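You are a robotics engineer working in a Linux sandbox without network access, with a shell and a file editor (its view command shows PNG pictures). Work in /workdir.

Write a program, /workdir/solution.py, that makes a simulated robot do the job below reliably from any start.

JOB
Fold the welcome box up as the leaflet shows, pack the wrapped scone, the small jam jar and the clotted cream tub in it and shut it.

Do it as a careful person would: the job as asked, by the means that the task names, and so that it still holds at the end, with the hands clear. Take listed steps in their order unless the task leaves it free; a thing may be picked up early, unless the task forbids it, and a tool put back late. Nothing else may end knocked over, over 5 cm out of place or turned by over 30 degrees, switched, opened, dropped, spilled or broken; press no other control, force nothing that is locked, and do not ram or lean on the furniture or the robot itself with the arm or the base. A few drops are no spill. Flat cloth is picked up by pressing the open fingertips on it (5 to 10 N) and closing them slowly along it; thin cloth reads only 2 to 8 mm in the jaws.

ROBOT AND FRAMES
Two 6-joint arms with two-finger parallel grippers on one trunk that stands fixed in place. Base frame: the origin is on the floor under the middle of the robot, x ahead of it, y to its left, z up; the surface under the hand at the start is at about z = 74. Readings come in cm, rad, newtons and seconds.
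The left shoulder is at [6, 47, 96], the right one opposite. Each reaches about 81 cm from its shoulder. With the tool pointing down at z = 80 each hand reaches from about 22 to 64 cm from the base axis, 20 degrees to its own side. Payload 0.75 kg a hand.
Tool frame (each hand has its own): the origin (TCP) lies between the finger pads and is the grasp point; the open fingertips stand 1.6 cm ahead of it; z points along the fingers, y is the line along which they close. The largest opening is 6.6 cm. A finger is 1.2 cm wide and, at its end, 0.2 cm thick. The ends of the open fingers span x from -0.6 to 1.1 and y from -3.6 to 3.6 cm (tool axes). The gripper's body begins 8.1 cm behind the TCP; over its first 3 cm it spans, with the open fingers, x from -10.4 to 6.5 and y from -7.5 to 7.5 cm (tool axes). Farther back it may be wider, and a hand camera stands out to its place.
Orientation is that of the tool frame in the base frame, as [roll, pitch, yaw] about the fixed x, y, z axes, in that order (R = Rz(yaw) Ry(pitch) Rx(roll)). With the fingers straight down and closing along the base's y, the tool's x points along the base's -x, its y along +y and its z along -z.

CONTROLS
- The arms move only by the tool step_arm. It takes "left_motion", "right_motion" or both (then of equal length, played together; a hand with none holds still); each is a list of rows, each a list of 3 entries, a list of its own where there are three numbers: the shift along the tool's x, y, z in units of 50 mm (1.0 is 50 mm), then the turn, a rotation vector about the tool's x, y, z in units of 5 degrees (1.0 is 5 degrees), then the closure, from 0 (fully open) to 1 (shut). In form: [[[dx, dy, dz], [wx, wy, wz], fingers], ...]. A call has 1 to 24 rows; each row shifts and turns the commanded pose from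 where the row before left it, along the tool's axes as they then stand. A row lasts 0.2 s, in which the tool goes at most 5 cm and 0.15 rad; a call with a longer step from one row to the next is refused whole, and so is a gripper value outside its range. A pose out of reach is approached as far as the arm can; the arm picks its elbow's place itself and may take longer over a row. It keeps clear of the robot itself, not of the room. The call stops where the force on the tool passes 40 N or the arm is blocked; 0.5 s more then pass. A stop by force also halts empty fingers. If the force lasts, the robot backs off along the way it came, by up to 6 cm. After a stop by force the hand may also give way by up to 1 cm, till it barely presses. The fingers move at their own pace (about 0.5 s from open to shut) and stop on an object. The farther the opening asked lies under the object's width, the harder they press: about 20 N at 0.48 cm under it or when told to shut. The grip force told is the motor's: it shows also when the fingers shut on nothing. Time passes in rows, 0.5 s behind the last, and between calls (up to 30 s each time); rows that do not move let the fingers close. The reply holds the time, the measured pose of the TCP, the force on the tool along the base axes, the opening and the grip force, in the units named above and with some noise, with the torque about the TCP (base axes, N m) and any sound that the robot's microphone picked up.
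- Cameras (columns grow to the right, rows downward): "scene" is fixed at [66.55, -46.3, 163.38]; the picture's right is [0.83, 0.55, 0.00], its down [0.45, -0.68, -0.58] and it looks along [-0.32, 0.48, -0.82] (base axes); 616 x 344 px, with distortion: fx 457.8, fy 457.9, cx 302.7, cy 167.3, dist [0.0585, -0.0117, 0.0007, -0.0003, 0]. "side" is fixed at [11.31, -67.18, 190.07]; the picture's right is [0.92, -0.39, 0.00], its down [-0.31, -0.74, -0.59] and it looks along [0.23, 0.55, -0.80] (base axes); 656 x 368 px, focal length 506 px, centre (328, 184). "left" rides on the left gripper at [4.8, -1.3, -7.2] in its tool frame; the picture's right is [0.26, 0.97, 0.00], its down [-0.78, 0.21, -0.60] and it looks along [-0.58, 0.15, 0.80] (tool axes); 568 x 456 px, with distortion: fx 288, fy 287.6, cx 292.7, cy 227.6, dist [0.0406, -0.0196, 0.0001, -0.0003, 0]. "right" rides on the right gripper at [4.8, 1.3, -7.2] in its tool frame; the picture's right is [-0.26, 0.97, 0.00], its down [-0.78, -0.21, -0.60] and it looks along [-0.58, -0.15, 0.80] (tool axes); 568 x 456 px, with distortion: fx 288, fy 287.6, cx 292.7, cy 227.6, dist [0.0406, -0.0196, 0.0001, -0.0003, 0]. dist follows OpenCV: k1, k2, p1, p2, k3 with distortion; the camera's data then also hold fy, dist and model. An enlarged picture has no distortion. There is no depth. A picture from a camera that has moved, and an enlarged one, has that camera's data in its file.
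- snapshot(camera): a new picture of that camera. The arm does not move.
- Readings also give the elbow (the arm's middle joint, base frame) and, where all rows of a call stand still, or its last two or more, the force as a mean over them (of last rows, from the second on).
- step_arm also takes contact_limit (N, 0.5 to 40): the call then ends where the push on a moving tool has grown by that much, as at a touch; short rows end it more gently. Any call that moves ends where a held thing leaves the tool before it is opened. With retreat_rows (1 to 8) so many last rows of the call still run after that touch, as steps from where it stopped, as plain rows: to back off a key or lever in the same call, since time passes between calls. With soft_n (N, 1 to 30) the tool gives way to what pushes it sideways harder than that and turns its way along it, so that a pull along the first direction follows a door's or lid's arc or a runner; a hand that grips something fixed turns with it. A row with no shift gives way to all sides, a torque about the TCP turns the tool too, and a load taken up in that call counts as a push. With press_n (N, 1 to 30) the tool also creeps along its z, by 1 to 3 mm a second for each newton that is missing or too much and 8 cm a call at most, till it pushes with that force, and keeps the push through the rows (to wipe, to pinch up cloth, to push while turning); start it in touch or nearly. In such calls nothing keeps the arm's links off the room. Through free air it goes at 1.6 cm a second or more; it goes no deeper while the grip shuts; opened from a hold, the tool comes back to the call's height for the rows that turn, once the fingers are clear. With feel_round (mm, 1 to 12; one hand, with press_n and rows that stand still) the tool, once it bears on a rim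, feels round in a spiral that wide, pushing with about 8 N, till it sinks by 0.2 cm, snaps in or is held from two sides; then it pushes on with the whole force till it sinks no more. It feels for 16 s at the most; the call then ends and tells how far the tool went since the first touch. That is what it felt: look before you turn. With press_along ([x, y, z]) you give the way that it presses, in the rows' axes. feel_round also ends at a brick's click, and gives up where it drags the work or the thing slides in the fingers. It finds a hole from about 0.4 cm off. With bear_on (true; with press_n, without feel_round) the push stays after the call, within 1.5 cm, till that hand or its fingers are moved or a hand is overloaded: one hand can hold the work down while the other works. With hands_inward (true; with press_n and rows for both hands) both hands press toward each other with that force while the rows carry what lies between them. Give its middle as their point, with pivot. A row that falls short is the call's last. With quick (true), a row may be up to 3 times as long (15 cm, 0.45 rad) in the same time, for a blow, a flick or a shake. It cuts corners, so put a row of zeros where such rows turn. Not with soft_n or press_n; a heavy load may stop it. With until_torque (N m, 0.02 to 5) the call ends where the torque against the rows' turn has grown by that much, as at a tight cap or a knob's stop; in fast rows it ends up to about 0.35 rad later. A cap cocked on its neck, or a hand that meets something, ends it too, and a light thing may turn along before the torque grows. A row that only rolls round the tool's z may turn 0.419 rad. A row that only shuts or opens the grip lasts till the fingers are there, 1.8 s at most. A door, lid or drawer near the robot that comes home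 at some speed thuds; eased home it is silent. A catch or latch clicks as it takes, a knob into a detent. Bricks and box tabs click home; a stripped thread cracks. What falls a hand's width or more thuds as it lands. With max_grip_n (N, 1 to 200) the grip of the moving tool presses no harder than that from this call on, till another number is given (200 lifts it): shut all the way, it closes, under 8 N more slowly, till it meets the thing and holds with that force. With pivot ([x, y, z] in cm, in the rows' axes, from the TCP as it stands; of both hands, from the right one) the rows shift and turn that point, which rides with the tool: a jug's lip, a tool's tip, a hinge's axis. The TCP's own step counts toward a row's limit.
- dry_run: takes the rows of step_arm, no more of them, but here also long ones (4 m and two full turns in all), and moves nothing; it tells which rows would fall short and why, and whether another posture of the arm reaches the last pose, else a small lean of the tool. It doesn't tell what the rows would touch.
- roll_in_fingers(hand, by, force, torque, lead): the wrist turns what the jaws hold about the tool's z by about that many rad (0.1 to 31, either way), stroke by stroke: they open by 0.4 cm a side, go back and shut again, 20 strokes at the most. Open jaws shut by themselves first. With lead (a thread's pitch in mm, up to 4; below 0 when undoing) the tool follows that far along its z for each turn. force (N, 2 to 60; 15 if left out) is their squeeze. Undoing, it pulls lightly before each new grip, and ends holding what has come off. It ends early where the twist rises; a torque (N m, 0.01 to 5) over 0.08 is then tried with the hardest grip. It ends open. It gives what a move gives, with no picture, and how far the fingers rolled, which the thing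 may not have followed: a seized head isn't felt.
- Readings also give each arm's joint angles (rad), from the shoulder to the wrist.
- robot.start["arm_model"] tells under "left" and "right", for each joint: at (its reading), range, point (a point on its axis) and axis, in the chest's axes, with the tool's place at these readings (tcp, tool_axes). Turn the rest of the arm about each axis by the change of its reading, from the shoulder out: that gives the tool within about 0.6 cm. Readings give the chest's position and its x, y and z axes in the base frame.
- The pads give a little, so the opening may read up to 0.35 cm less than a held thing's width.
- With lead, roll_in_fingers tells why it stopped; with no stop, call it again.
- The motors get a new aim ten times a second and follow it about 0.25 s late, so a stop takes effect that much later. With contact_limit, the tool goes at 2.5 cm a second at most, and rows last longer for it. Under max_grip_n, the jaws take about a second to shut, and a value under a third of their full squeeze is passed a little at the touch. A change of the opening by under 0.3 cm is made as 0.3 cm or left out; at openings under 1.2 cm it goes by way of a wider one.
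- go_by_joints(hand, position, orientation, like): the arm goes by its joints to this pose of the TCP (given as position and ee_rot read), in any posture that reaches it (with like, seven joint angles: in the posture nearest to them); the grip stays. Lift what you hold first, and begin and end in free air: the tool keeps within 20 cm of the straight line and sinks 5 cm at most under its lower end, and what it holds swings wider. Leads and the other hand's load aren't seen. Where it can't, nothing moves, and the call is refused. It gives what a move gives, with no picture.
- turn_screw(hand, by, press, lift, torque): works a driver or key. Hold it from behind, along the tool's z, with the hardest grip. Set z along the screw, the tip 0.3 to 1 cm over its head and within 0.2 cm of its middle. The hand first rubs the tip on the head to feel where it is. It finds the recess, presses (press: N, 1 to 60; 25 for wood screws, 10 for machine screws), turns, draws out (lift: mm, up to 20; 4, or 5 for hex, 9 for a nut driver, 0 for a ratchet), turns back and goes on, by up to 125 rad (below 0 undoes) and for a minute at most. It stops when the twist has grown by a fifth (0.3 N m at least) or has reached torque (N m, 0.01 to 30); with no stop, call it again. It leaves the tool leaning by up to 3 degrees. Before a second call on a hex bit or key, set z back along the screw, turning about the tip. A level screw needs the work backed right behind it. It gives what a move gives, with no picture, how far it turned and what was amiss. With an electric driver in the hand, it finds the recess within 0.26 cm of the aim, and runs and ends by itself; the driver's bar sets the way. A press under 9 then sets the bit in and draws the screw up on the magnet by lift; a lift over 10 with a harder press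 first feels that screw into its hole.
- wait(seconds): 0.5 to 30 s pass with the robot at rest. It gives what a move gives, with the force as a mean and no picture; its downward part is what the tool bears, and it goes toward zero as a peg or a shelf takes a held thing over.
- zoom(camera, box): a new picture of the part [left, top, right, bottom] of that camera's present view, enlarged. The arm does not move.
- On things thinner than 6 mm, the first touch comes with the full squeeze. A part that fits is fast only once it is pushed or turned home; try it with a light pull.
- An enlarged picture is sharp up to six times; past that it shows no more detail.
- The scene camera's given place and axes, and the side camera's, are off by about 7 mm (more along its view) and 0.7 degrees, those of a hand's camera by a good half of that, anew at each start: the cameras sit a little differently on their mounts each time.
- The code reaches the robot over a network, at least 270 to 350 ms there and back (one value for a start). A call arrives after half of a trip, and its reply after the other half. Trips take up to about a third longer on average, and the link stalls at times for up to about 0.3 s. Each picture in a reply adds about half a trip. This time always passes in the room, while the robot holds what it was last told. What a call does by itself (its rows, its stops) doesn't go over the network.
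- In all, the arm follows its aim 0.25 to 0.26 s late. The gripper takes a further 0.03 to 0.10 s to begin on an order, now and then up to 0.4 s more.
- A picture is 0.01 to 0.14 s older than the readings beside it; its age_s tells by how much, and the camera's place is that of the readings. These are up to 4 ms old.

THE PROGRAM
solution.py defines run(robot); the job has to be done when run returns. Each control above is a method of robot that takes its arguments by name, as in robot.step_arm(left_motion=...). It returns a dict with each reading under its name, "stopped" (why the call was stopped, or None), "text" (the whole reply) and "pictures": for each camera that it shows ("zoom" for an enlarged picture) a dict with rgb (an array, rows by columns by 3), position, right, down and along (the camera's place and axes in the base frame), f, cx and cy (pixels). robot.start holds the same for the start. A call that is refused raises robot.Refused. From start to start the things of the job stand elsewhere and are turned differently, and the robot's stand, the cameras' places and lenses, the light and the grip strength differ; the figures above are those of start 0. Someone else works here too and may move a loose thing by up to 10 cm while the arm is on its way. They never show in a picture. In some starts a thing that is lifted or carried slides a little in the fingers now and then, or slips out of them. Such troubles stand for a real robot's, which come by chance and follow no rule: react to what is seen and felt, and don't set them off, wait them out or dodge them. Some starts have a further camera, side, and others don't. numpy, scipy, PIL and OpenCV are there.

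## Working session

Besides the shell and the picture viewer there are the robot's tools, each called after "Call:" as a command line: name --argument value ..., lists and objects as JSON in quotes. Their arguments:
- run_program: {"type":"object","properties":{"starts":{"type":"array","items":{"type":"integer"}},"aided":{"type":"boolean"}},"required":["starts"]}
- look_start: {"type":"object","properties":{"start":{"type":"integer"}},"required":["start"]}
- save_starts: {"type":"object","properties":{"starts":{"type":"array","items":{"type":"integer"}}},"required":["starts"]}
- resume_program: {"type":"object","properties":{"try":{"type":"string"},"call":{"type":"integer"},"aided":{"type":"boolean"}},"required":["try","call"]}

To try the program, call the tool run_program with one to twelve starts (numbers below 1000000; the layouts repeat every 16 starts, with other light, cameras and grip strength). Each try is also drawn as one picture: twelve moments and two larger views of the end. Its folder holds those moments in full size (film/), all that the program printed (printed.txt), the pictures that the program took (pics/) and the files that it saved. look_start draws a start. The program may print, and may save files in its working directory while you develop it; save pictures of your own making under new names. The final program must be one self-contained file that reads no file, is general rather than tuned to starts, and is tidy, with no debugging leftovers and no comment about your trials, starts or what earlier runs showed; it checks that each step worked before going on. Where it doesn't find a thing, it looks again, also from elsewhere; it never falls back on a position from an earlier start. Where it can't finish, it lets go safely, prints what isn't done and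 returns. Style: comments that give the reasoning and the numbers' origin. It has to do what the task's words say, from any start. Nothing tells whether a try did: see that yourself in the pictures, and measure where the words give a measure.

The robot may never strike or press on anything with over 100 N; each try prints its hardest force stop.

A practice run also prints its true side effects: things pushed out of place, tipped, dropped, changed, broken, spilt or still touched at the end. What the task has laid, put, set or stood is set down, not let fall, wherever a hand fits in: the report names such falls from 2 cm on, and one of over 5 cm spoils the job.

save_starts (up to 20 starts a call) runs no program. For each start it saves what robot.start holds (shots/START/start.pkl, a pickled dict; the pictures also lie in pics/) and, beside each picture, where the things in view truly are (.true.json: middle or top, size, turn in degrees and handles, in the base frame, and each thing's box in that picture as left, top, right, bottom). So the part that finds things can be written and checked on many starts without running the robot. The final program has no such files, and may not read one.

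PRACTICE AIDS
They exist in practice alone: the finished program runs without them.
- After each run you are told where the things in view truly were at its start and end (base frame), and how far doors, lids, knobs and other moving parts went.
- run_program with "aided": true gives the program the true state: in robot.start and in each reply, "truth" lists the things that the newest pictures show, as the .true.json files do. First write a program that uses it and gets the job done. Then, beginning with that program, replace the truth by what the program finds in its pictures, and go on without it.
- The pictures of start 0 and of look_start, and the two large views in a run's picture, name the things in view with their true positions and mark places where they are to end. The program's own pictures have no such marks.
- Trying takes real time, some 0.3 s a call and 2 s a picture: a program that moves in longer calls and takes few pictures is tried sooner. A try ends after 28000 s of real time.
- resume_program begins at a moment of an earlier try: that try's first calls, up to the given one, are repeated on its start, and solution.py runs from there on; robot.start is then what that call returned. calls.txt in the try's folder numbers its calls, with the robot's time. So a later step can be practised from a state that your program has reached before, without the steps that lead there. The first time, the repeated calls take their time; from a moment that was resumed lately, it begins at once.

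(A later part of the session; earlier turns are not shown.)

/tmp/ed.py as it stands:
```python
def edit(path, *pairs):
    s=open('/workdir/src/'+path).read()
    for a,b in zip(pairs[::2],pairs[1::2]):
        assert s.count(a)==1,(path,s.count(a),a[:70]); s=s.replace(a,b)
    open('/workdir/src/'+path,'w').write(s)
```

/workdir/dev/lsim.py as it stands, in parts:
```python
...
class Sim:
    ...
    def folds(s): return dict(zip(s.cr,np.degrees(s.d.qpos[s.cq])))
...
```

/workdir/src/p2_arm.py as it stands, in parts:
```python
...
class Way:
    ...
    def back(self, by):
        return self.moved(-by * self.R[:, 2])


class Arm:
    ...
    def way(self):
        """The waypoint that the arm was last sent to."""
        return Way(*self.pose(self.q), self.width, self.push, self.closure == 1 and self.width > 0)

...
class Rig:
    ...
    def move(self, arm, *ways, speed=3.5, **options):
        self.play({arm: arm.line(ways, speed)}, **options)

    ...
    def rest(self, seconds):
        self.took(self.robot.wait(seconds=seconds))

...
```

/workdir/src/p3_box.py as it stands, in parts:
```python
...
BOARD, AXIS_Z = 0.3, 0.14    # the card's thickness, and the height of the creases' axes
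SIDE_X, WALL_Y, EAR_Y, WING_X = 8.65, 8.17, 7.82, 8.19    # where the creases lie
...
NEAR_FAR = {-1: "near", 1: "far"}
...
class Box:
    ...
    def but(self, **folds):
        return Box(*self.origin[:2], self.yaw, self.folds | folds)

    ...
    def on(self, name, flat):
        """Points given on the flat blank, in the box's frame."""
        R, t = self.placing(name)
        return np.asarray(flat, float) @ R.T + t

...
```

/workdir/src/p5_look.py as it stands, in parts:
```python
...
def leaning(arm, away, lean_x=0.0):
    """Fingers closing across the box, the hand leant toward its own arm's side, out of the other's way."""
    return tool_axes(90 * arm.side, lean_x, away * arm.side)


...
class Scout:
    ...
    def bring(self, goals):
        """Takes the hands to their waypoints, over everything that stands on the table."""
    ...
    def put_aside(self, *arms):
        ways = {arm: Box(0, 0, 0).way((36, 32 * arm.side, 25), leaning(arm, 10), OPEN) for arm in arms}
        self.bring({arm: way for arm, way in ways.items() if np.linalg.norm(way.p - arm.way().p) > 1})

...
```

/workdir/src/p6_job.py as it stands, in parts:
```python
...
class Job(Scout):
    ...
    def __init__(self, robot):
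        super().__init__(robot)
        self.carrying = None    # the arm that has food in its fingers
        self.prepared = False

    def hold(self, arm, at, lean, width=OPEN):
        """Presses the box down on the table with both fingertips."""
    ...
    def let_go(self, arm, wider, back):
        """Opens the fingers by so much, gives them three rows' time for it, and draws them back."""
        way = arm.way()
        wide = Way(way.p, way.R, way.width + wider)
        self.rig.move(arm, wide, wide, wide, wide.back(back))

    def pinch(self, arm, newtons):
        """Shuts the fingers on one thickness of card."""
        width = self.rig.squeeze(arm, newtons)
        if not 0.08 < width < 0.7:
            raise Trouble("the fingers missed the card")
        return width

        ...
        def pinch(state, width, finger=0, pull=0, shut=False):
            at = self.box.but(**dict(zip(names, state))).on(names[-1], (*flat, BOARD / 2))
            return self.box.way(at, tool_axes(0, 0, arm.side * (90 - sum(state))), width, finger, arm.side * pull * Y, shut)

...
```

```bash
cd /workdir && sed -n 1440,1860p solution.py
```

```text
        else:
            self.hold(self.right, (0, -1), 38)

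    def steady(self, arm, goal):
        """Has the box in its place, held down and seen, before this hand works at its end."""
        self.place_box(goal, 3)
        self.put_aside(arm)
        self.hold_for(arm)
        self.look(arm, near=(0, 17 if arm is self.left else -6))

    def curl(self, arm, names, flat, goal, lifted, hook, raised, rest):
        """Pushed at its end, a row of panels would fold at its first crease only. So the last panel is
        pinched and turned up into a hook, and then the row is raised by it. The last four arguments
        are the folds on the way."""
        def pinch(state, width, finger=0, pull=0, shut=False):
            at = self.box.but(**dict(zip(names, state))).on(names[-1], (*flat, BOARD / 2))
            return self.box.way(at, tool_axes(0, 0, arm.side * (90 - sum(state))), width, finger, arm.side * pull * Y, shut)

        now, axes = [self.box.folds[name] for name in names], spatula(arm, 0)
        if sum(now) < 40:
            now = lifted
            self.slip_under(arm, flat, axes, goal)
            self.hold_for(arm)
            self.rig.move(arm, pinch(now, OPEN, lower(axes)), pinch(now, 1.3, lower(axes)), speed=0.8)
        else:
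            self.steady(arm, goal)
            now = [self.box.folds[name] for name in names]
            self.bring({arm: pinch(now, 3.0).back(4.5)})
            self.rig.move(arm, pinch(now, 3.0), speed=1.0)
        width = self.pinch(arm, 20)
        # A pull along the row keeps the other creases straight while the hook is bent.
        for states, pull, speed, seconds in (((now, hook), 3, 0.5, 5), ((hook, *raised), 0, 0.6, 4), ((raised[-1], rest), 0, 1.2, 0.5)):
            self.rig.move(arm, *[pinch(state, width, 0, pull, True) for state in through(*states)], speed=speed)
            self.rig.rest(seconds)
        self.let_go(arm, 2.5, 4)
        self.release(self.other(arm))

    def raise_front(self):
        """Leaves the front slanting up, with the inner wall as a hook that the fingers can take in."""
        self.curl(self.right, FRONT, (2.8, -(INNER_Y + 2.8)), FRONT_PLACE, (19, 6, 10), (8, 6, 98), [(52, 6, 57)], (36, 6, 57))

    def roll_front(self):
        """The open jaws take in the hook, and the lower finger raises the wall. Then the upper one
        rolls the inner wall over the ears, and the fingers shut on both walls."""
        self.steady(self.right, FRONT_PLACE)
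        arm, now = self.right, self.box.folds["front"]

        def behind(front, newtons=0.0):
            at, normal = self.box.but(front=front).outside("front", (2.4, -(WALL_Y + 4.9)))
            return self.box.way(at, tool_axes(0, 0, -np.interp(front, (30, 88), (55, 64))), OPEN, -1, -normal * newtons)

        def astride(front, top, inner, height):
            box = self.box.but(front=front, top=top, inner=inner)
            at, normal = box.outside("inner", (2.4, -(INNER_Y + 3.6)))
            return self.box.astride(box.outside("front", (2.4, -(WALL_Y + height)))[0], at, -normal * 3)

        first = behind(max(now - 15, 9))
        self.bring({arm: first.back(6)})
        self.rig.move(arm, first, speed=1.5)
        ways = [behind(front, 3) for front, in through((now,), (88,), step=6)]
        ways += [astride(*state) for state in through((88, 0, 40, 4.9), (88, 4, 70, 4.0), (88, 10, 90, 2.6),
                                                      (89, 15, 115, 2.2), (90, 35, 122, 2.2), (90, 50, 122, 2.2))]
        self.rig.heard = ""
        self.push_through(arm, ways, max_grip_n=20, loose=True)
        width = self.rig.squeeze(arm, 20)
        # The two walls side by side are 0.9 cm thick, a single one 0.3.
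        if not 0.4 < width < 2:
            raise Trouble("the inner wall did not come over")
        self.box = self.box.but(**LOCKED)
        self.seat_front()

    def seat_front(self):
        """The pinch leaves the wall's top slanting, with the tabs over their slots. It is eased and drawn
        down, so that the inner wall can slide, while the other hand presses the tabs into the slots.
        They take up to 25 N, and the top crease some more, so in the end both hands press."""
        left, right = self.left, self.right

        def ridge(arm, z, newtons=0):
            """Shut fingertips on the wall's top, which is 5.7 cm high, near its end on the arm's side."""
            return self.box.way((-6.9 * arm.side, -7.6, z), leaning(arm, 20, -17 * arm.side), 0.0, 0, -UP * newtons)

        def press(newtons, *arms):
            self.rig.play({arm: arm.line([ridge(arm, 5.7, newtons)], 0.4) for arm in arms}, loose=True)
            self.rig.rest(2.5)

        # Once the left hand lets go, the box follows the right one's spring.
        start = right.tip()
        self.release(left, 6)
        self.box = self.box.moved(right.tip() - start)
        self.rig.move(left, ridge(left, 8.5))
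        self.rig.settle(left)
        self.rig.move(left, ridge(left, 5.9), ridge(left, 5.8, 8), speed=0.6, loose=True)
        self.rig.squeeze(right, 6)
        self.bear_down(right)
        for newtons in (14, 20, 22):
            if "click" not in self.rig.heard:
                press(newtons, left)
        self.bear_down(right, 0)
        self.let_go(right, 2.0, 5.5)
        self.rig.move(right, right.way().moved(self.box.axes @ (3, -1, 2)))
        self.bring({right: ridge(right, 8)})
        self.rig.settle(right)
        self.rig.move(right, ridge(right, 5.8), speed=0.6)
        for newtons in (20, 23, 26):
            press(newtons, left, right)
            if self.rig.heard.count("click") > 1:
                break
        self.release(right, 3)
        self.release(left, 3)

    def fold_wing(self, s):
        """Creases a wing while the lid lies flat and can be held. It has to stay past the upright to enter the box."""
        arm, name = self.left, NEAR_FAR[s] + " wing"
        axes, flat = spatula(arm, 90 + 90 * s, -10 * s), (s * (WING_X + 3.2), 24.6)
        self.slip_under(arm, flat, axes, Box(36.5 - 2 * s, -12.5, 0))
        self.hold(self.right, (-1.5 * s, 20), 30)
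        ways = []
        for angle, in through((10,), (168,)):
            at, normal = self.box.but(**{name: angle}).outside(name, flat)
            at[2] = max(at[2], 0.6)
            # The crease is 14 cm long and pushed 3.2 cm from it; near the end the wing also bears on the lid.
            ways.append(self.box.touch(at, normal, axes, OPEN, lower(axes), spring(angle, 14) / 3.2 + max(0, angle - 120) / 10))
        self.sweep(arm, ways)
        self.release(self.right)

    def raise_lid(self):
        """The flap is creased to 60 degrees only: the lid has no latch, and what spring the flap has left holds it shut."""
        self.curl(self.left, LID, (0, FLAP_Y + 2.6), LID_PLACE, (12, 6, 17), (3, 1, 108), [(20, 6, 75), (66, 6, 62)], (30, 3, 62))

    # ------------------------------------------------------------ the food

    def food_but(self, name):
        return [place for other, place in self.food.items() if other != name]

    def walls(self):
        """The points of the box's outline that stand up."""
        points = outline_points(self.box)
        return points[points[:, 2] > TABLE + 1]

    def grasp(self, arm, name, at, lean):
        """The heading at which the hand reaches a thing standing there, with its fingers clear of the others; or None."""
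        for heading in bearing(arm, at) + np.array([0, 20, -20, 40, -40, 60, -60, 80, -80]):
            way = over(at, heading, lean, GRIP_Z)
            fingers = [way.p + way.R @ (TIP + (0, s * 3.9, 0)) for s in (-1, 1)]
            # The largest thing is 2.8 cm in radius, and a finger needs another centimetre.
            if (distances(fingers, self.food_but(name)).min() > 3.8 and distances(fingers, self.walls()).min() > 1.2
                    and arm.reaches(way)):
                return heading
        return None

    def pick(self, arm, name, lean):
        """Looks again from right above the thing, for it may have been moved, and takes it gently."""
        self.put_aside(self.other(arm))
        for _ in range(4):
            heading = self.grasp(arm, name, self.food[name], lean)
            if heading is None:
                raise Trouble(f"the {name} is out of reach")
            self.bring({arm: over(self.food[name], heading, lean, 7.0)})
            score, at = spot(self.scan(arm), name, self.food[name], 12)
            moved = np.linalg.norm(at - self.food[name])
            if score < (0.4 if moved < 1.5 else 0.6):
                raise Trouble(f"the {name} is not where it was")
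            self.food[name] = at
            if moved < 1.5:
                break
        self.rig.move(arm, over(at, heading, lean, 4.3), speed=1.5)
        self.rig.settle(arm)
        # A finger must not come down on it, so there is a last look just before.
        if spot(self.scan(arm), name, at, 0.8)[0] < 0.35:
            raise Trouble(f"the {name} was moved")
        self.rig.move(arm, over(at, heading, lean, GRIP_Z), speed=1.0)
        # Soft food keeps a dent from 7 N on.
        if abs(self.rig.squeeze(arm, 4) - FOOD[name][2]) > 0.6:
            raise Trouble(f"the fingers missed the {name}")
        return heading

    def transfer(self, arm, name, lean, goal, heading, floor):
        """Carries a thing as low as what lies between allows, in case it slips, and sets it down."""
        first = self.pick(arm, name, lean)
        count = int(np.linalg.norm(goal - self.food[name]) / 2) + 2
        path = np.linspace(self.food[name], goal, count)
        # The walls are 5.7 cm high and the food 3.2 cm.
        lifts = np.select([distances(path, self.walls()) < 7, distances(path, self.food_but(name)) < 7], [6.5, 4.0], 1.3)
        lifts[-1] = max(lifts[-1], 6.5 * (floor > 0))
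        ways = [over(xy, turn, lean, GRIP_Z + lift, arm.width, True)
                for xy, turn, lift in zip(path, np.linspace(first, heading, count), ndimage.maximum_filter1d(lifts, 3))]

        def down(height, width):
            return over(goal, heading, lean, floor + GRIP_Z + height, width, width == arm.width)

        self.carrying = arm
        self.rig.move(arm, *ways, speed=2.2)
        self.rig.move(arm, down(1.3, arm.width), speed=1.5)
        self.rig.settle(arm)
        self.rig.move(arm, down(0.15, arm.width), speed=0.6)
        self.carrying = None
        if abs(self.rig.opening(arm) - FOOD[name][2]) > 0.6:
            raise Trouble(f"the {name} slipped from the fingers")
        wide = down(0.15, min(OPEN, arm.width + 1.0))
        self.rig.move(arm, wide, wide, wide, wide.moved(UP * 6.5), speed=1.5)
        self.food[name] = goal

    def park(self, name):
        """Sets a thing down on bare table beyond the box's room or, from where only the left
        hand reaches it, at a place that both hands reach."""
        others = self.food_but(name) + list(outline_points(self.box))
        # The places nearest to the box's room and well inside the table come first.
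        spots = sorted(np.mgrid[54:67:1.5, -34:-13:1.5].reshape(2, -1).T, key=lambda at: at[0] + abs(at[1] + 25) + 9 * (at[1] < -26))
        spots += list(np.mgrid[52:47:-2, -2:-9:-2].reshape(2, -1).T)
        spots = [at for at, gap in zip(spots, distances(spots, others))
                 if gap > 7 and self.bare[np.linalg.norm(MAP[..., :2] - at, axis=2) < 3.5].mean() > 0.9]
        for arm, lean in [(self.right, lean) for lean in (10, 20, 27, 34, 42)] + [(self.left, lean) for lean in (27, 34, 42)]:
            for at in spots if self.grasp(arm, name, self.food[name], lean) is not None else []:
                heading = self.grasp(arm, name, at, lean)
                if heading is not None:
                    return self.transfer(arm, name, lean, at, heading, 0.0)
        raise Trouble(f"there is no place to move the {name} to")

    def pack(self, name):
        """The things stand clear of the wings, which come down along the sides, and of each other's fingers."""
        u, v, turn = {"scone": (-3.5, 2.2, 0), "jar": (3.6, 2.5, 38), "tub": (0, -3.1, 90)}[name]
        self.place_box(LID_PLACE, 2.5)
        goal = self.box.point((u, v, 0))[:2]
        if np.linalg.norm(self.food[name] - goal) > 1.2:
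            if self.grasp(self.right, name, self.food[name], 20) is None:
                self.park(name)
            self.transfer(self.right, name, 20, goal, self.box.yaw + turn, BOARD)
            score, at = spot(self.rig.picture(self.right), name, goal, 2.5, BOARD)
            if score < 0.5 or np.linalg.norm(at - goal) > 1.2:
                raise Trouble(f"the {name} is not in its place")
        self.packed.add(name)

    # ------------------------------------------------------------ shutting

    def on_lid(self, arm, back, lid, newtons):
        """Shut fingertips on the lid's outside, 4.5 cm from its edge, the hand turning along with it."""
        at, normal = self.box.but(back=back, lid=lid).outside("lid", (0, FLAP_Y - 4.5))
        lean = np.interp(back + lid, (15, 24, 100, 150), (52, 60, 60, 42))
        return self.box.touch(at, normal, leaning(arm, lean), 0.0, 0, newtons)

    def lower_lid(self):
        """The right hand holds the front down while the left one pushes the lid up and over."""
        left, right = self.left, self.right

        def ridge(z, newtons=0):
            return self.box.way((0, -7.85, z), leaning(right, 45), 0.0, 0, -UP * newtons)

        self.place_box(LID_PLACE, 2.5)
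        self.put_aside(left)
        self.bring({right: ridge(7.5)})
        self.rig.settle(right)
        self.rig.move(right, ridge(5.9), ridge(5.9, 12), speed=0.8)
        self.look(left)
        # Pictures tell the lid's slope better than either crease; a free back wall stands at 52 degrees at most.
        back = min(52, self.box.folds["back"])
        lid, start = self.box.folds["back"] + self.box.folds["lid"] - back, right.tip()
        ways = [self.on_lid(left, *state, 1.5) for state in through((back - 3, lid), (88, max(8, lid)), (90, max(52, lid)), step=4)]
        self.bring({left: ways[0].moved(8 * self.box.axes @ Y)})
        self.rig.move(left, ways[0], speed=1.0)
        self.push_through(left, ways, speed=0.8)
        self.box = self.box.moved(right.tip() - start)
        self.rig.move(right, ridge(5.9), ridge(7), ridge(9).moved(-5 * self.box.axes @ Y), speed=1.5)
        self.rig.move(left, self.on_lid(left, 90, 58, 1.5), self.on_lid(left, 90, 64, 1.5), speed=0.8)
        self.box = self.box.but(back=89.5, lid=64, flap=60)
        self.tuck()

    def tuck(self):
        """The right hand takes the lid's edge between its fingers, bends the flap in and dips it behind
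        the front, while the left one backs the box. The flap then springs against the front and holds the lid."""
        left, right = self.left, self.right

        def top(lid):
            """A point on the lid, 3 cm from its edge."""
            return self.box.but(back=89, lid=lid).outside("lid", (3, FLAP_Y - 3.0))[0]

        def astride(lid, flap, newtons=0.0):
            at, _ = self.box.but(back=89, lid=lid, flap=flap).outside("flap", (3, FLAP_Y + 2.4))
            return self.box.astride(at, top(lid), Y * newtons - UP * (1 + newtons / 2))

        def on_top(lid, lean=10, width=OPEN, newtons=3.0):
            return self.box.way(top(lid), tool_axes(0, 0, -lean), width, 1, -UP * newtons)

        def behind(gap, newtons=0.0):
            at, normal = self.box.but(back=89).outside("back", (1, WALL_Y + 4.0))
            return self.box.touch(at + gap * normal, normal, leaning(left, 40), 5.0, 0, newtons)

        self.bring({right: on_top(54, newtons=0)})
        self.rig.settle(right)
        self.rig.move(right, on_top(68, newtons=1), speed=0.6, max_grip_n=20)
        self.rig.move(left, left.way().back(3), behind(3.5).moved(UP * 4), behind(1.5), speed=2.0)
        self.rig.settle(left)
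        self.rig.move(left, behind(0, 1), speed=0.5)
        ways = [astride(68, flap, 3 * (flap - 52) / 56) for flap, in through((52,), (108,))]
        self.rig.play({left: left.line([behind(0, 3)]), right: right.line(ways, 0.6)}, loose=True)
        # From 79 degrees on, the flap's end is well below the front's top.
        for lid in (80, 83, 86):
            self.rig.move(right, astride(lid, 104, 3), speed=0.6, loose=True)
            if self.tip_of(right, 1)[2] < top(79)[2]:
                break
        # The lower finger has to come out over the front.
        self.rig.play({left: left.line([behind(0, 1)]),
                       right: right.line([on_top(80, 20, 3.6), on_top(80, 10, 4.5), on_top(80)], 0.6)}, loose=True)
        for lid in (85, 89, 92):
            self.rig.move(right, on_top(lid), speed=0.4)
            if self.tip_of(right, 1)[2] > top(lid)[2] + 0.6:
                raise Trouble("the flap did not go in")
        self.rig.rest(4)
        self.release(right, 5)
        self.rig.move(left, behind(3), behind(3).moved(UP * 6))

    # ------------------------------------------------------------ the plan

    def prepare(self):
        """Finishes the calibration. The right camera sees a blank that lies far to the left too poorly,
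        so such a blank is first brought to the middle."""
        self.look(self.left)
        self.feel_fingers(self.left)
        if self.box.origin[1] > 13:
            self.place_box(side_place(-1), 0)
            self.survey()
            self.feel_fingers(self.left)
        self.feel_fingers(self.right)
        self.prepared = True

    def steps(self):
        """What is left to do, in the leaflet's order: a name, the action, and the folds that it may leave,
        first if it works and last if it does not. Each threshold is the least fold that the next step can go on from."""
        folds = self.box.folds
        lid_is_up = folds["back"] + folds["lid"] > 18
        if not lid_is_up:
            found = [(name, at) for name, at in self.food.items() if at is not None]
            for name, (x, y) in sorted(found, key=lambda item: -item[1][0]):
                # The box and the hands need the table up to here.
                if x < (53 if y < -12 else 56):
                    yield f"move the {name} out of the way", partial(self.park, name), None
        if not self.prepared:
            yield "calibrate the arms", self.prepare, [{}]
        if folds["front"] != 90:
            for s in sorted(self.sides(), key=lambda s: folds[NEAR_FAR[s] + " side"] < 14):
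                side, ears = NEAR_FAR[s] + " side", [f"{NEAR_FAR[s]} {end} ear" for end in FRONT_BACK.values()]
                if folds[side] < 14:
                    yield "lift the " + side, partial(self.tilt_side, s), [{side: 23}]
                if folds[side] < 83:
                    yield "fold the " + side, partial(self.fold_side, s), [{side: 93} | dict.fromkeys(ears, -42),
                                                                           {side: 70} | dict.fromkeys(ears, 0.1)]
            for s, e in ((1, -1), (1, 1), (-1, 1), (-1, -1)):
                side, ear = NEAR_FAR[s] + " side", f"{NEAR_FAR[s]} {FRONT_BACK[e]} ear"
                if folds[ear] < 78:
                    yield "fold the " + ear, partial(self.fold_ear, s, e), [{ear: 90.1}, {ear: 30}]
            if folds["front"] < 17 or folds["top"] + folds["inner"] < 44:
                yield "raise the front", self.raise_front, [dict(zip(FRONT, state)) for state in ((25, 2, 54), (10, 2, 10))]
            yield "lock the front", self.roll_front, [LOCKED, dict(zip(FRONT, (52, 35, 79)))]
        if not lid_is_up:
            for s in (-1, 1):
                wing = NEAR_FAR[s] + " wing"
                if folds[wing] < 86:
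                    yield "fold the " + wing, partial(self.fold_wing, s), [{wing: 102}, {wing: 50}]
            yield "fold the flap and raise the lid", self.raise_lid, [dict(zip(LID, state)) for state in ((25, 2, 59), (3, 1, 30))]
        for name in FOOD:
            if name not in self.packed:
                yield "pack the " + name, partial(self.pack, name), None
        if folds["back"] + folds["lid"] < 170:
            yield "shut the box", self.lower_lid, [dict(zip(LID, state)) for state in ((88, 93, 87), (50, 47, 64), (48, 20, 59))]

    def withdraw(self):
        """Sets food down, lets go of whatever the hands hold or touch, and draws them back the way that they point."""
        for arm in self.rig.arms:
            with suppress(Trouble):
                way, arm.width = arm.way(), self.rig.opening(arm)
                if arm is self.carrying and arm.width > 3:
                    self.rig.move(arm, way.moved(UP * (TABLE + GRIP_Z + BOARD - arm.tip()[2])), speed=0.8, contact_limit=8)
            with suppress(Trouble):
                self.let_go(arm, min(1.5, OPEN - arm.width), 3)
        self.carrying = None

    def persist(self, action, *args, **options):
        """Does something that does no harm when it is repeated, such as looking, until it goes through."""
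        for _ in range(2):
            with suppress(Trouble):
                return action(*args, **options)
            self.withdraw()
        return action(*args, **options)

    def attempt(self, name, action, outcomes):
        """Does a step and looks what came of it."""
        try:
            action()
        except Trouble as trouble:
            print(f"Trying to {name}: {trouble}")
            self.withdraw()
            if outcomes is None:
                self.persist(self.find_food)
            outcomes = [{}] + (outcomes or [])
        if outcomes is not None:
            self.persist(self.look, self.left, self.right, outcomes=outcomes, near=(0, 8 * (self.box.folds["front"] == 90)))
        # A front that is not locked springs back by some 40 degrees.
        if self.box.folds["front"] > 78:
            self.box = self.box.but(**LOCKED)

    def work(self):
        self.persist(self.survey)
        self.persist(self.find_food)
        tries = Counter()
        while step := next(self.steps(), None):
            tries[step[0]] += 1
            if tries[step[0]] > 7:
                raise Trouble("no try to " + step[0] + " worked")
            self.attempt(*step)


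def run(robot):
    job = Job(robot)
    try:
        job.work()
        print("The box is folded, packed and shut.")
    except Trouble as trouble:
        job.withdraw()
        print(f"Gave up: {trouble}. Not done: {', '.join(name for name, _, _ in job.steps())}.")
    with suppress(Trouble):
        job.put_aside(*job.rig.arms)
```

```bash
cd /workdir && ls runs/093_start210 runs/089_start3 | head -40; for d in runs/089_*; do echo $d; grep -n -i "wing" $d/log.txt | cut -c1-230 | head -8; done
```

```text
runs/089_start3:
calls.txt
film
film.png
log.txt
look_0072.pkl
look_0090.pkl
look_0156.pkl
look_0166.pkl
look_0175.pkl
look_0184.pkl
look_0207.pkl
look_0212.pkl
look_0234.pkl
look_0245.pkl
look_0267.pkl
look_0272.pkl
look_0294.pkl
look_0304.pkl
look_0324.pkl
look_0332.pkl
look_0352.pkl
look_0361.pkl
look_0381.pkl
look_0390.pkl
look_0410.pkl
look_0419.pkl
look_0448.pkl
look_0455.pkl
look_0494.pkl
look_0502.pkl
look_0533.pkl
look_0541.pkl
look_0571.pkl
look_0579.pkl
look_0610.pkl
look_0658.pkl
look_0693.pkl
pics
printed.txt
runs/089_start10
74:[408 t=921] fold the near wing
78:[447 t=1000] fold the far wing
runs/089_start11
108:[606 t=1372] fold the near wing
112:[645 t=1452] fold the far wing
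runs/089_start12
runs/089_start13
77:[419 t=956] fold the near wing
81:[458 t=1036] fold the far wing
runs/089_start3
84:[494 t=1092] fold the near wing
88:[533 t=1170] fold the far wing
runs/089_start6
109:[675 t=1537] fold the near wing
113:[714 t=1616] fold the far wing
runs/089_start8
89:[508 t=1118] fold the near wing
93:[547 t=1197] fold the far wing
runs/089_start9
77:[417 t=985] fold the near wing
81:[456 t=1067] fold the far wing
```

```bash
cd /workdir && cat dev/body.py | head -120; grep -n "def fold_wing" -A22 src/p6_job.py
```

```text
def run(robot):
    import traceback
    j = begin(robot)
    if STATE:
        for n in ('survey', 'find_food'):
            setattr(Job, n, lambda job, first=[1], f=getattr(Job, n): first.pop() if first else f(job))
    try: j.work(); print('DONE', end=' ')
    except SystemExit: print('stop', end=' ')
    except Exception as e:
        print('FAILED', repr(e), traceback.format_exc().split('\n')[-4][-70:]); log(traceback.format_exc())
    mark(j, 'end')
    print('#%d t=%.0f' % (j.rig.robot.n, j.rig.reply['time_s']))
459:    def fold_wing(self, s):
460-        """Creases a wing while the lid lies flat and can be held. It has to stay past the upright to enter the box."""
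461-        arm, name = self.left, NEAR_FAR[s] + " wing"
462-        axes, flat = spatula(arm, 90 + 90 * s, -10 * s), (s * (WING_X + 3.2), 24.6)
463-        self.slip_under(arm, flat, axes, Box(36.5 - 2 * s, -12.5, 0))
464-        self.hold(self.right, (-1.5 * s, 20), 30)
465-        ways = []
466-        for angle, in through((10,), (168,)):
467-            at, normal = self.box.but(**{name: angle}).outside(name, flat)
468-            at[2] = max(at[2], 0.6)
469-            # The crease is 14 cm long and pushed 3.2 cm from it; near the end the wing also bears on the lid.
470-            ways.append(self.box.touch(at, normal, axes, OPEN, lower(axes), spring(angle, 14) / 3.2 + max(0, angle - 120) / 10))
471-        self.sweep(arm, ways)
472-        self.release(self.right)
473-
474-    def raise_lid(self):
475-        """The flap is creased to 60 degrees only: the lid has no latch, and what spring the flap has left holds it shut."""
476-        self.curl(self.left, LID, (0, FLAP_Y + 2.6), LID_PLACE, (12, 6, 17), (3, 1, 108), [(20, 6, 75), (66, 6, 62)], (30, 3, 62))
477-
478-    # ------------------------------------------------------------ the food
479-
480-    def food_but(self, name):
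481-        return [place for other, place in self.food.items() if other != name]
```

```bash
cd /workdir && sed -n 74,84p runs/089_start10/log.txt | cut -c1-330; echo; for d in runs/089_start{3,6,8,9,11,13}; do n=$(grep -n "fold the near wing" $d/log.txt | head -1 | cut -d: -f1); echo $d; sed -n "$((n+3))p;$((n+7))p" $d/log.txt | cut -c1-250; tail -2 $d/log.txt | cut -c1-250; done; cat dev/real.py | head -90; ls runs/093_start210
```

```text
[408 t=921] fold the near wing
  #416 look 0.74 err(-0.10 -0.03 0.2) top-4 inner+4 nbe-5
  #447 look 0.75 err(0.20 -0.05 0.0) top-3 inner+4
  => box(39.3 -13.0 1.8) front=90 top=93 inner=86 ns=91 nw=100 nfe=90 nbe=90 fs=91 ffe~90 fbe=90
[447 t=1000] fold the far wing
  #455 look 0.62 err(0.19 0.02 -0.0) top-3 inner+4
  #485 look 0.68 err(0.48 0.03 0.1) top-3 inner+4
  => box(34.9 -13.2 3.6) front=90 top=93 inner=86 ns=91 nw=100 nfe=90 nbe=90 fs=91 fw~103 ffe=90 fbe=90
[485 t=1086] fold the flap and raise the lid
  #493 look 0.80 err(0.16 -0.01 0.2) top-3 inner+4
  #506 pinched tip[0.24, 29.98, 7.9] F[-4, 0, 4] w0.22 box(35.4 2.9 -0.4) front=90 top=93 inner=86 back~2 lid=10 flap=13 ns=91 nw~100 nfe=90 nbe=90 fs=91 fw~103 ffe=90 fbe=90 t0

runs/089_start3
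  => box(39.0 -13.4 1.1) front=90 top=93 inner=86 ns=91 nw=103 nfe=90 nbe=91 fs=91 ffe~90 fbe=89
  => box(35.4 -13.4 3.2) front=90 top=93 inner=86 ns=91 nw=103 nfe=90 nbe=90 fs=91 fw~98 ffe=90 fbe=89
  #693 look 0.77 err(0.25 0.17 -0.2) top-3 inner+4
  => box(35.5 2.3 -0.7) front=90 top=93 inner=86 back~88 lid=95 flap=85 ns=91 nw=103 nfe=90 nbe~90 fs=91 fw=98 ffe=90 fbe~90
runs/089_start6
  => box(39.4 -13.3 2.4) front=90 top=93 inner=86 ns=91 nw=103 nfe=90 nbe=92 fs=91 ffe~90 fbe=89
  => box(36.8 -12.8 9.2) front=90 top=93 inner=86 ns=91 nw=103 nfe=90 nbe=92 fs=91 fw~102 ffe=90 fbe=89
  #873 look 0.77 err(0.26 0.06 -0.0) top-3 inner+4 nbe+3
  => box(35.4 2.4 -0.5) front=90 top=93 inner=86 back~88 lid=95 flap=85 ns=91 nw=103 nfe=90 nbe~90 fs=91 fw=102 ffe=90 fbe~90
runs/089_start8
  => box(39.0 -13.1 0.9) front=90 top=93 inner=86 ns=91 nw=103 nfe=90 nbe=89 fs=91 ffe~90 fbe=92
  => box(35.0 -13.3 3.1) front=90 top=93 inner=86 ns=91 nw=103 nfe=90 nbe=89 fs=91 fw~103 ffe=90 fbe=92
  #702 look 0.78 err(0.20 0.08 0.0) inner+4
  => box(35.5 2.5 -0.3) front=90 top=93 inner=86 back~88 lid=95 flap=85 ns=91 nw=103 nfe=90 nbe~90 fs=91 fw=102 ffe=90 fbe~90
runs/089_start9
  => box(39.1 -12.6 1.2) front=90 top=93 inner=86 ns=91 nw=103 nfe=90 nbe=92 fs=91 ffe~90 fbe=90
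  => box(34.8 -13.0 1.0) front=90 top=93 inner=86 ns=91 nw=103 nfe=90 nbe=92 fs=91 fw~103 ffe=90 fbe=90
  #619 look 0.78 err(0.25 0.15 -0.4) inner+4
  => box(35.5 2.0 0.2) front=90 top=93 inner=86 back~88 lid=94 flap=86 ns=91 nw=103 nfe=90 nbe~91 fs=91 fw=103 ffe=90 fbe~90
runs/089_start11
  => box(39.5 -13.1 1.3) front=90 top=93 inner=86 ns=90 nw=103 nfe=90 nbe=89 fs=91 ffe~90 fbe=89
  => box(35.1 -13.2 2.5) front=90 top=93 inner=86 ns=90 nw=103 nfe=90 nbe=89 fs=91 fw~92 ffe=90 fbe=89
  #806 look 0.72 err(0.10 0.03 -0.3) inner+4 back-4
  => box(35.7 2.4 -0.7) front=90 top=93 inner=86 back~88 lid=95 flap=85 ns=90 nw=102 nfe=90 nbe~90 fs=91 fw=92 ffe=90 fbe~90
runs/089_start13
  => box(39.5 -12.9 2.9) front=90 top=93 inner=86 ns=91 nw=100 nfe=90 nbe=88 fs=91 ffe~90 fbe=89
  => box(34.3 -13.1 -0.1) front=90 top=93 inner=86 ns=91 nw=100 nfe=90 nbe=88 fs=91 fw~103 ffe=90 fbe=88
  #635 look 0.78 err(0.29 0.07 0.1) 
  => box(35.6 2.9 -0.1) front=90 top=92 inner=88 back~88 lid=95 flap=85 ns=91 nw=100 nfe=90 nbe=90 fs~91 fw=102 ffe=90 fbe~90


# ---------------------------------------------------------------- dev only
import pickle, base64
OFFSETS = {5: ([.58, .55, -.01, -1.97, -.62, -.9], [-1.13, .52, -.6, 1.6, 1.73, -4.96]),
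           13: ([.47, .49, -.48, -1.7, .25, -1.92], [.14, -.42, .34, -.07, -.44, 1.75])}
NAMES = {'left side': 'near side', 'right side': 'far side', 'front wall': 'front', 'wall top': 'top', 'inner wall': 'inner',
         'back wall': 'back', 'lid': 'lid', 'lid flap': 'flap', 'left lid wing': 'near wing', 'right lid wing': 'far wing',
         'left front ear': 'near front ear', 'left back ear': 'near back ear', 'right front ear': 'far front ear', 'right back ear': 'far back ear'}
SHORT = {v: ''.join(w[0] for w in v.split()) if ' ' in v else v for v in NAMES.values()}


LOG = []
def log(*a):
    with open('log.txt', 'a') as f: print(*a, file=f)


class Counted:
    def __init__(self, robot, n=0):
        self._r, self.n, self.start, self.Refused, self.truth, self.fresh = robot, n, robot.start, robot.Refused, {}, set()
        self.note(robot.start)

    def note(self, r):
        if 'truth' in r:
            self.fresh = set()
            for t in r['truth']:
                k = t['name'].replace('welcome box ', ''); k = NAMES.get(k, k)
                self.truth[k] = t; self.fresh.add(k)
        for line in r.get('text', '').split('\n'):
            if any(w in line.lower() for w in ('sound', 'click', 'thud', 'heard')): log('   SOUND', line[:150])
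        if r.get('stopped'): log('   STOP', r['stopped'])

    def __getattr__(self, name):
        f = getattr(self._r, name)
        def call(**kw):
            self.n += 1
            r = f(**kw); self.note(r); return r
        return call


def true_box(robot):
    if type(robot._r).__name__ == 'Sim': return robot._r.box()
    T = robot.truth; b = T['welcome box']; a = np.radians(b['yaw']); s = 0; w = 0
    for k, loc in (('near side', -8.65), ('far side', 8.65), ('front', -8.17j), ('back', 8.17j)):
        if k in robot.fresh: s += (complex(*T[k]['pivot'][:2]) - complex(*b['centre'][:2])) * np.conj(loc)
    if abs(s) > 200: a = (a + np.angle(s)) / 2
    f = getattr(robot, '__dict__', {}).get('frame') or Box(0, 0, 0)
    return Box(*f.point((*b['centre'][:2], 0))[:2], np.degrees(a) + f.yaw, {k: T[k]['now'] for k in SHORT if k in T})


def state_text(b, robot=None):
    return 'box(%.1f %.1f %.1f) ' % (*b.origin[:2], b.yaw) + ' '.join('%s%s%.0f' % (SHORT[k], '=' if robot is None or k in robot.fresh else '~', v) for k, v in b.folds.items() if abs(v) > 1.6)


def say(job, tag, arm=None, finger=0):
    robot = job.rig.robot; aided = 'welcome box' in robot.truth; b = true_box(robot) if aided else job.box; t = ''
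    if arm is not None:
        p, R = arm.pose(); F = job.rig.reply.get(arm.name + '_wrist_force', [0, 0, 0])
        t = 'tip%s F%s w%.2f ' % (np.round(b.local(p + R @ (TIP + [0, finger * job.rig.opening(arm) / 2, 0])), 2).tolist(), np.round(F @ b.axes).astype(int).tolist(), job.rig.opening(arm))
        if aided: t += state_text(b, robot) + ' t%s' % robot.truth['welcome box']['tilt']
    log('  #%d' % robot.n, tag, t)
    if tag[0] == '!': print('  #%d' % robot.n, getattr(job, 'at', ''), tag[:90])


def note(job, pics, box, share, worked):
    robot = job.rig.robot
    if 'welcome box' not in robot.truth: return log('  #%d look %.2f' % (robot.n, share), state_text(box))
    t = true_box(robot); keep(job, ','.join(worked), pics, found=(*box.origin[:2], box.yaw, box.folds))
    log('  #%d look %.2f err(%.2f %.2f %.1f)' % (robot.n, share, *(box.origin - t.origin)[:2], box.yaw - t.yaw),
        ' '.join('%s%+.0f' % (SHORT[k], box.folds[k] - v) for k, v in t.folds.items() if abs(box.folds[k] - v) > 3))


def mark(job, tag):
    robot = job.rig.robot
    if type(robot._r).__name__ == 'Sim':
        robot._r.label = tag; return
    job.rig.robot = None
    blob = pickle.dumps((robot.n, robot.truth, to_plain(job)))
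    job.rig.robot = robot
    open('state_%d.pkl' % robot.n, 'wb').write(blob)


def to_plain(x, memo=None):
    memo = {} if memo is None else memo
    if type(x).__name__ in globals() and isinstance(globals()[type(x).__name__], type) and hasattr(x, '__dict__') and not isinstance(x, Rotation):
        if id(x) in memo: return ('@ref', id(x))
        memo[id(x)] = 1
        return ('@obj', id(x), type(x).__name__, to_plain(x.__dict__, memo))
    if isinstance(x, dict): return {k: to_plain(v, memo) for k, v in x.items() if k not in ('pictures', 'rgb', 'truth')}
    if isinstance(x, (list, tuple)): return type(x)(to_plain(v, memo) for v in x)
calls.txt
film
film.png
pics
printed.txt
solution.py
```

```bash
cd /workdir && cp -r src dev/src_093 && cat dev/build.py && sed -n 90,140p dev/real.py && grep -n "def on_side" -B1 -A22 src/p6_job.py && grep -n "on_side" src/*.py && cat src/p7_plan.py | sed -n 18,100p
```

```text
"""usage: [STOP=step] build.py body.py [try call]  -> solution.py (dev)"""
import sys,glob,base64,pickle,os
os.chdir('/workdir')
def source(body,state=''):
    s=''.join(open(f).read() for f in sorted(glob.glob('src/p[1-8]*.py')))
    return s+open('dev/real.py').read()+'\nSTATE = %r\nSTOP = %r\n'%(state,os.environ.get('STOP'))+open(body).read()
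if __name__=='__main__':
    state=''
    if len(sys.argv)>2:
        d=glob.glob('runs/'+sys.argv[2]+'*')[0]; blob=open(f'{d}/state_{sys.argv[3]}.pkl','rb').read(); state=base64.b64encode(blob).decode()
        print('resume',os.path.basename(d),'call',pickle.loads(blob)[0])
    s=source(sys.argv[1],state); compile(s,'solution.py','exec'); open('solution.py','w').write(s)
    if isinstance(x, (list, tuple)): return type(x)(to_plain(v, memo) for v in x)
    return x


def from_plain(x, memo=None):
    memo = {} if memo is None else memo
    if isinstance(x, tuple) and x and isinstance(x[0], str) and x[0] == '@ref': return memo[x[1]]
    if isinstance(x, tuple) and x and isinstance(x[0], str) and x[0] == '@obj':
        o = memo[x[1]] = object.__new__(globals()[x[2]]); o.__dict__.update(from_plain(x[3], memo)); return o
    if isinstance(x, dict): return {k: from_plain(v, memo) for k, v in x.items()}
    if isinstance(x, (list, tuple)): return type(x)(from_plain(v, memo) for v in x)
    return x


def begin(robot, start=5):
    if STATE:
        n, truth, plain = pickle.loads(base64.b64decode(STATE)); job = from_plain(plain)
        job.__dict__.setdefault('packed', set()); job.rig.robot = Counted(robot, n); job.rig.robot.truth = truth | job.rig.robot.truth; job.rig.robot.frame = getattr(job, 'frame', None)
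        return job
    job = Job(Counted(robot))
    return job


def true_look(job, *a, **k):
    job.box = true_box(job.rig.robot)
    T = job.rig.robot.truth
    f = getattr(job, 'frame', Box(0, 0, 0))
    job.items = {k: f.point((*T[n]['centre'][:2], 0))[:2] for k, n in (('scone', 'wrapped scone'), ('jar', 'small jam jar'), ('tub', 'clotted cream tub')) if n in T}
    return job.box


def probe(job, arm, ways):
    p0, R0 = arm.aim; rows = []
    for w in ways:
        q, _ = arm.solve(w, arm.posture(w) if arm.posture(w) is not None else arm.q); p, R = arm.chain.pose(q)
        rows.append([(R0.T @ (p - p0) / 5).tolist(), np.degrees(to_vector(R0.T @ R) / 5).tolist(), 1 - w.width / OPEN]); p0, R0 = p, R
    return job.rig.robot.dry_run(**{arm.name + '_motion': rows})


def set_frame(job):
    job.rig.robot.frame = None
    t = true_box(job.rig.robot); yaw = job.box.yaw - t.yaw
    job.frame = job.rig.robot.frame = Box(*(job.box.origin - about(UP, np.radians(yaw)) @ t.origin)[:2], yaw)


def keep(job, tag, pics, **more):
    t = true_box(job.rig.robot); b = job.box; f = getattr(job, 'frame', Box(0, 0, 0)); T = job.rig.robot.truth
    items = {k: f.point((*T[n]['centre'][:2], T[n]['centre'][2] - TABLE)) for k, n in (('scone', 'wrapped scone'), ('jar', 'small jam jar'), ('tub', 'clotted cream tub')) if n in T}
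    pickle.dump(dict(tag=tag, at=getattr(job, 'at', ''), true=(*t.origin[:2], t.yaw, t.folds), fresh=job.rig.robot.fresh, tilt=T['welcome box']['tilt'], guess=(*b.origin[:2], b.yaw, b.folds), items=items,
                     pics=[dict(p=p.p, R=p.R, f=p.focal[0], fy=p.focal[1], cx=p.centre[0], cy=p.centre[1], dist=p.dist, rgb=p.raw) for p in pics], **more),
                open('look_%04d.pkl' % job.rig.robot.n, 'wb'))
129-
130:    def on_side(self, arm, s, along, lean, angle, width, shut=False):
131-        """A waypoint with the fingers astride a side that is folded by this angle."""
132-        name = NEAR_FAR[s] + " side"
133-        return self.box.way(self.box.but(**{name: angle}).on(name, (s * 11.5, along, BOARD / 2)),
134-                            leaning(arm, lean, s * (90 - angle)), width, shut=shut)
135-
136-    def grip_side(self, arm, s, along, lean):
137-        """Pinches a standing side by its faces and holds it upright: a crease that is pulled open,
138-        if only by the box's weight, stays open."""
139-        name = NEAR_FAR[s] + " side"
140-        way = self.on_side(arm, s, along, lean, self.box.folds[name], 3.0)
141-        self.put_aside(self.other(arm))
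142-        self.bring({arm: way.back(4.0)})
143-        self.rig.move(arm, way, speed=1.5)
144-        self.rig.move(arm, self.on_side(arm, s, along, lean, 90, self.pinch(arm, 12), True), speed=1.0)
145-        self.box = self.box.but(**{name: min(90.5, self.box.folds[name] + 1)})
146-
147-    def grip_box(self):
148-        """Grips the box by a standing side or else by a flat ear. Gives the arm, or None if neither is within reach."""
149-        for lean, s, arm in product((15, 30), (-1, 1), self.rig.arms):
150-            grip = (arm, s, 2 * arm.side, lean)
151-            if (self.box.folds[NEAR_FAR[s] + " side"] > 75 and self.box.point((s * SIDE_X, 0, 0))[0] > NEAR_X + 5
152-                    and all(arm.reaches(self.on_side(*grip, 90, 3.0).back(by)) for by in (0, 7))):
src/p6_job.py:130:    def on_side(self, arm, s, along, lean, angle, width, shut=False):
src/p6_job.py:140:        way = self.on_side(arm, s, along, lean, self.box.folds[name], 3.0)
src/p6_job.py:144:        self.rig.move(arm, self.on_side(arm, s, along, lean, 90, self.pinch(arm, 12), True), speed=1.0)
src/p6_job.py:152:                    and all(arm.reaches(self.on_side(*grip, 90, 3.0).back(by)) for by in (0, 7))):
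src/p6_job.py:325:        if self.box.origin[0] < 33 or not all(holder.reaches(self.on_side(*grip, 90, 3.0).back(by)) for by in (0, 7)):
        first if it works and last if it does not. Each threshold is the least fold that the next step can go on from."""
        folds = self.box.folds
        lid_is_up = folds["back"] + folds["lid"] > 18
        if not lid_is_up:
            found = [(name, at) for name, at in self.food.items() if at is not None]
            for name, (x, y) in sorted(found, key=lambda item: -item[1][0]):
                # The box and the hands need the table up to here.
                if x < (53 if y < -12 else 56):
                    yield f"move the {name} out of the way", partial(self.park, name), None
        if not self.prepared:
            yield "calibrate the arms", self.prepare, [{}]
        if folds["front"] != 90:
            for s in sorted(self.sides(), key=lambda s: folds[NEAR_FAR[s] + " side"] < 14):
                side, ears = NEAR_FAR[s] + " side", [f"{NEAR_FAR[s]} {end} ear" for end in FRONT_BACK.values()]
                if folds[side] < 14:
                    yield "lift the " + side, partial(self.tilt_side, s), [{side: 23}]
                if folds[side] < 83:
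                    yield "fold the " + side, partial(self.fold_side, s), [{side: 93} | dict.fromkeys(ears, -42),
                                                                           {side: 70} | dict.fromkeys(ears, 0.1)]
            for s, e in ((1, -1), (1, 1), (-1, 1), (-1, -1)):
                side, ear = NEAR_FAR[s] + " side", f"{NEAR_FAR[s]} {FRONT_BACK[e]} ear"
                if folds[ear] < 78:
                    yield "fold the " + ear, partial(self.fold_ear, s, e), [{ear: 90.1}, {ear: 30}]
            if folds["front"] < 17 or folds["top"] + folds["inner"] < 44:
                yield "raise the front", self.raise_front, [dict(zip(FRONT, state)) for state in ((25, 2, 54), (10, 2, 10))]
            yield "lock the front", self.roll_front, [LOCKED, dict(zip(FRONT, (52, 35, 79)))]
        if not lid_is_up:
            for s in (-1, 1):
                wing = NEAR_FAR[s] + " wing"
                if folds[wing] < 86:
                    yield "fold the " + wing, partial(self.fold_wing, s), [{wing: 102}, {wing: 50}]
            yield "fold the flap and raise the lid", self.raise_lid, [dict(zip(LID, state)) for state in ((25, 2, 59), (3, 1, 30))]
        for name in FOOD:
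            if name not in self.packed:
                yield "pack the " + name, partial(self.pack, name), None
        if folds["back"] + folds["lid"] < 170:
            yield "shut the box", self.lower_lid, [dict(zip(LID, state)) for state in ((88, 93, 87), (50, 47, 64), (48, 20, 59))]

    def withdraw(self):
        """Sets food down, lets go of whatever the hands hold or touch, and draws them back the way that they point."""
        for arm in self.rig.arms:
            with suppress(Trouble):
                way, arm.width = arm.way(), self.rig.opening(arm)
                if arm is self.carrying and arm.width > 3:
                    self.rig.move(arm, way.moved(UP * (TABLE + GRIP_Z + BOARD - arm.tip()[2])), speed=0.8, contact_limit=8)
            with suppress(Trouble):
                self.let_go(arm, min(1.5, OPEN - arm.width), 3)
        self.carrying = None

    def persist(self, action, *args, **options):
        """Does something that does no harm when it is repeated, such as looking, until it goes through."""
        for _ in range(2):
            with suppress(Trouble):
                return action(*args, **options)
            say(self, '! again')
            self.withdraw()
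        return action(*args, **options)

    def attempt(self, name, action, outcomes):
        """Does a step and looks what came of it."""
        try:
            action()
        except Trouble as trouble:
            say(self, '! %s' % trouble)
            print(f"Trying to {name}: {trouble}")
            self.withdraw()
            if outcomes is None:
                self.persist(self.find_food)
            outcomes = [{}] + (outcomes or [])
        if outcomes is not None:
            self.persist(self.look, self.left, self.right, outcomes=outcomes, near=(0, 8 * (self.box.folds["front"] == 90)))
        # A front that is not locked springs back by some 40 degrees.
        if self.box.folds["front"] > 78:
            self.box = self.box.but(**LOCKED)

    def work(self):
        self.persist(self.survey)
        self.persist(self.find_food)
        tries = Counter()
        while step := next(self.steps(), None):
            tries[step[0]] += 1
            if tries[step[0]] > 7:
                raise Trouble("no try to " + step[0] + " worked")
```

```bash
cd /workdir && sed -n 140,175p dev/real.py && cat > /tmp/e1.py <<'EOF'
import sys; sys.path.insert(0,'/tmp')
from ed import edit
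edit('/workdir/src/p6_job.py',
'''    def raise_lid(self):
''',
'''    def square_wing(self, s):
        """A wing that stays folded too far is pinched by its faces and turned back to just past the upright."""
        arm, name = self.left, NEAR_FAR[s] + " wing"

        def astride(angle, width, shut=False):
            at = self.box.but(**{name: angle}).on(name, (s * (WING_X + 2.6), 22.5, BOARD / 2))
            return self.box.way(at, leaning(arm, 15, s * (90 - angle)), width, shut=shut)

        first = astride(self.box.folds[name], 3.0)
        self.put_aside(self.right)
        self.bring({arm: first.back(4.0)})
        self.rig.move(arm, first, speed=1.5)
        self.rig.move(arm, astride(94, self.pinch(arm, 20), True), speed=1.0)
        self.rig.rest(3)
        self.let_go(arm, 2.5, 4)

    def raise_lid(self):
''',
'''        self.prepared = False
''',
'''        self.prepared = False
        self.tries = Counter()  # how often each step was begun
''')
edit('/workdir/src/p7_plan.py',
'''[{wing: 102}, {wing: 50}]
''',
'''[{wing: 102}, {wing: 50}]
                # The box also shuts on a wing that leans in, so this is not insisted on.
                if folds[wing] > 98 and self.tries["square the " + wing] < 2:
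                    yield "square the " + wing, partial(self.square_wing, s), [{wing: 95}]
''',
'''        tries = Counter()
''','',
'''            tries[step[0]] += 1
            if tries[step[0]] > 7:''',
'''            self.tries[step[0]] += 1
            if self.tries[step[0]] > 7:''')
EOF
python3 /tmp/e1.py; diff -r dev/src_093 src | head -70; sed -n 100,110p src/p7_plan.py
```

```text
                open('look_%04d.pkl' % job.rig.robot.n, 'wb'))


_init = Picture.__init__
def _keep_raw(self, data, pose=None, balance=None):
    _init(self, data, pose, balance); self.raw = np.asarray(data['rgb'], np.uint8)
Picture.__init__ = _keep_raw




_survey, _attempt = Job.survey, Job.attempt
def dev_survey(job):
    _survey(job)
    if 'welcome box' in job.rig.robot.truth: set_frame(job)
def dev_attempt(job, name, action, outcomes):
    robot = job.rig.robot; job.at = name; mark(job, name)
    log('[%d t=%.0f] %s' % (robot.n, job.rig.reply['time_s'], name))
    if STOP and name.startswith(STOP) or not STATE and job.rig.reply['time_s'] > 2000: raise SystemExit
    _attempt(job, name, action, outcomes)
    if 'welcome box' in robot.truth: log('  =>', state_text(true_box(robot), robot))
Job.survey, Job.attempt = dev_survey, dev_attempt
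                raise Trouble("no try to " + step[0] + " worked")
            self.attempt(*step)Traceback (most recent call last):
  File "/tmp/e1.py", line 3, in <module>
    edit('/workdir/src/p6_job.py',
    ~~~~^^^^^^^^^^^^^^^^^^^^^^^^^^
    '''    def raise_lid(self):
    ^^^^^^^^^^^^^^^^^^^^^^^^^^^
    ...<22 lines>...
            self.tries = Counter()  # how often each step was begun
            ^^^^^^^^^^^^^^^^^^^^^^^^^^^^^^^^^^^^^^^^^^^^^^^^^^^^^^^
    ''')
    ^^^^
  File "/tmp/ed.py", line 2, in edit
    s=open('/workdir/src/'+path).read()
      ~~~~^^^^^^^^^^^^^^^^^^^^^^
FileNotFoundError: [Errno 2] No such file or directory: '/workdir/src//workdir/src/p6_job.py'
```

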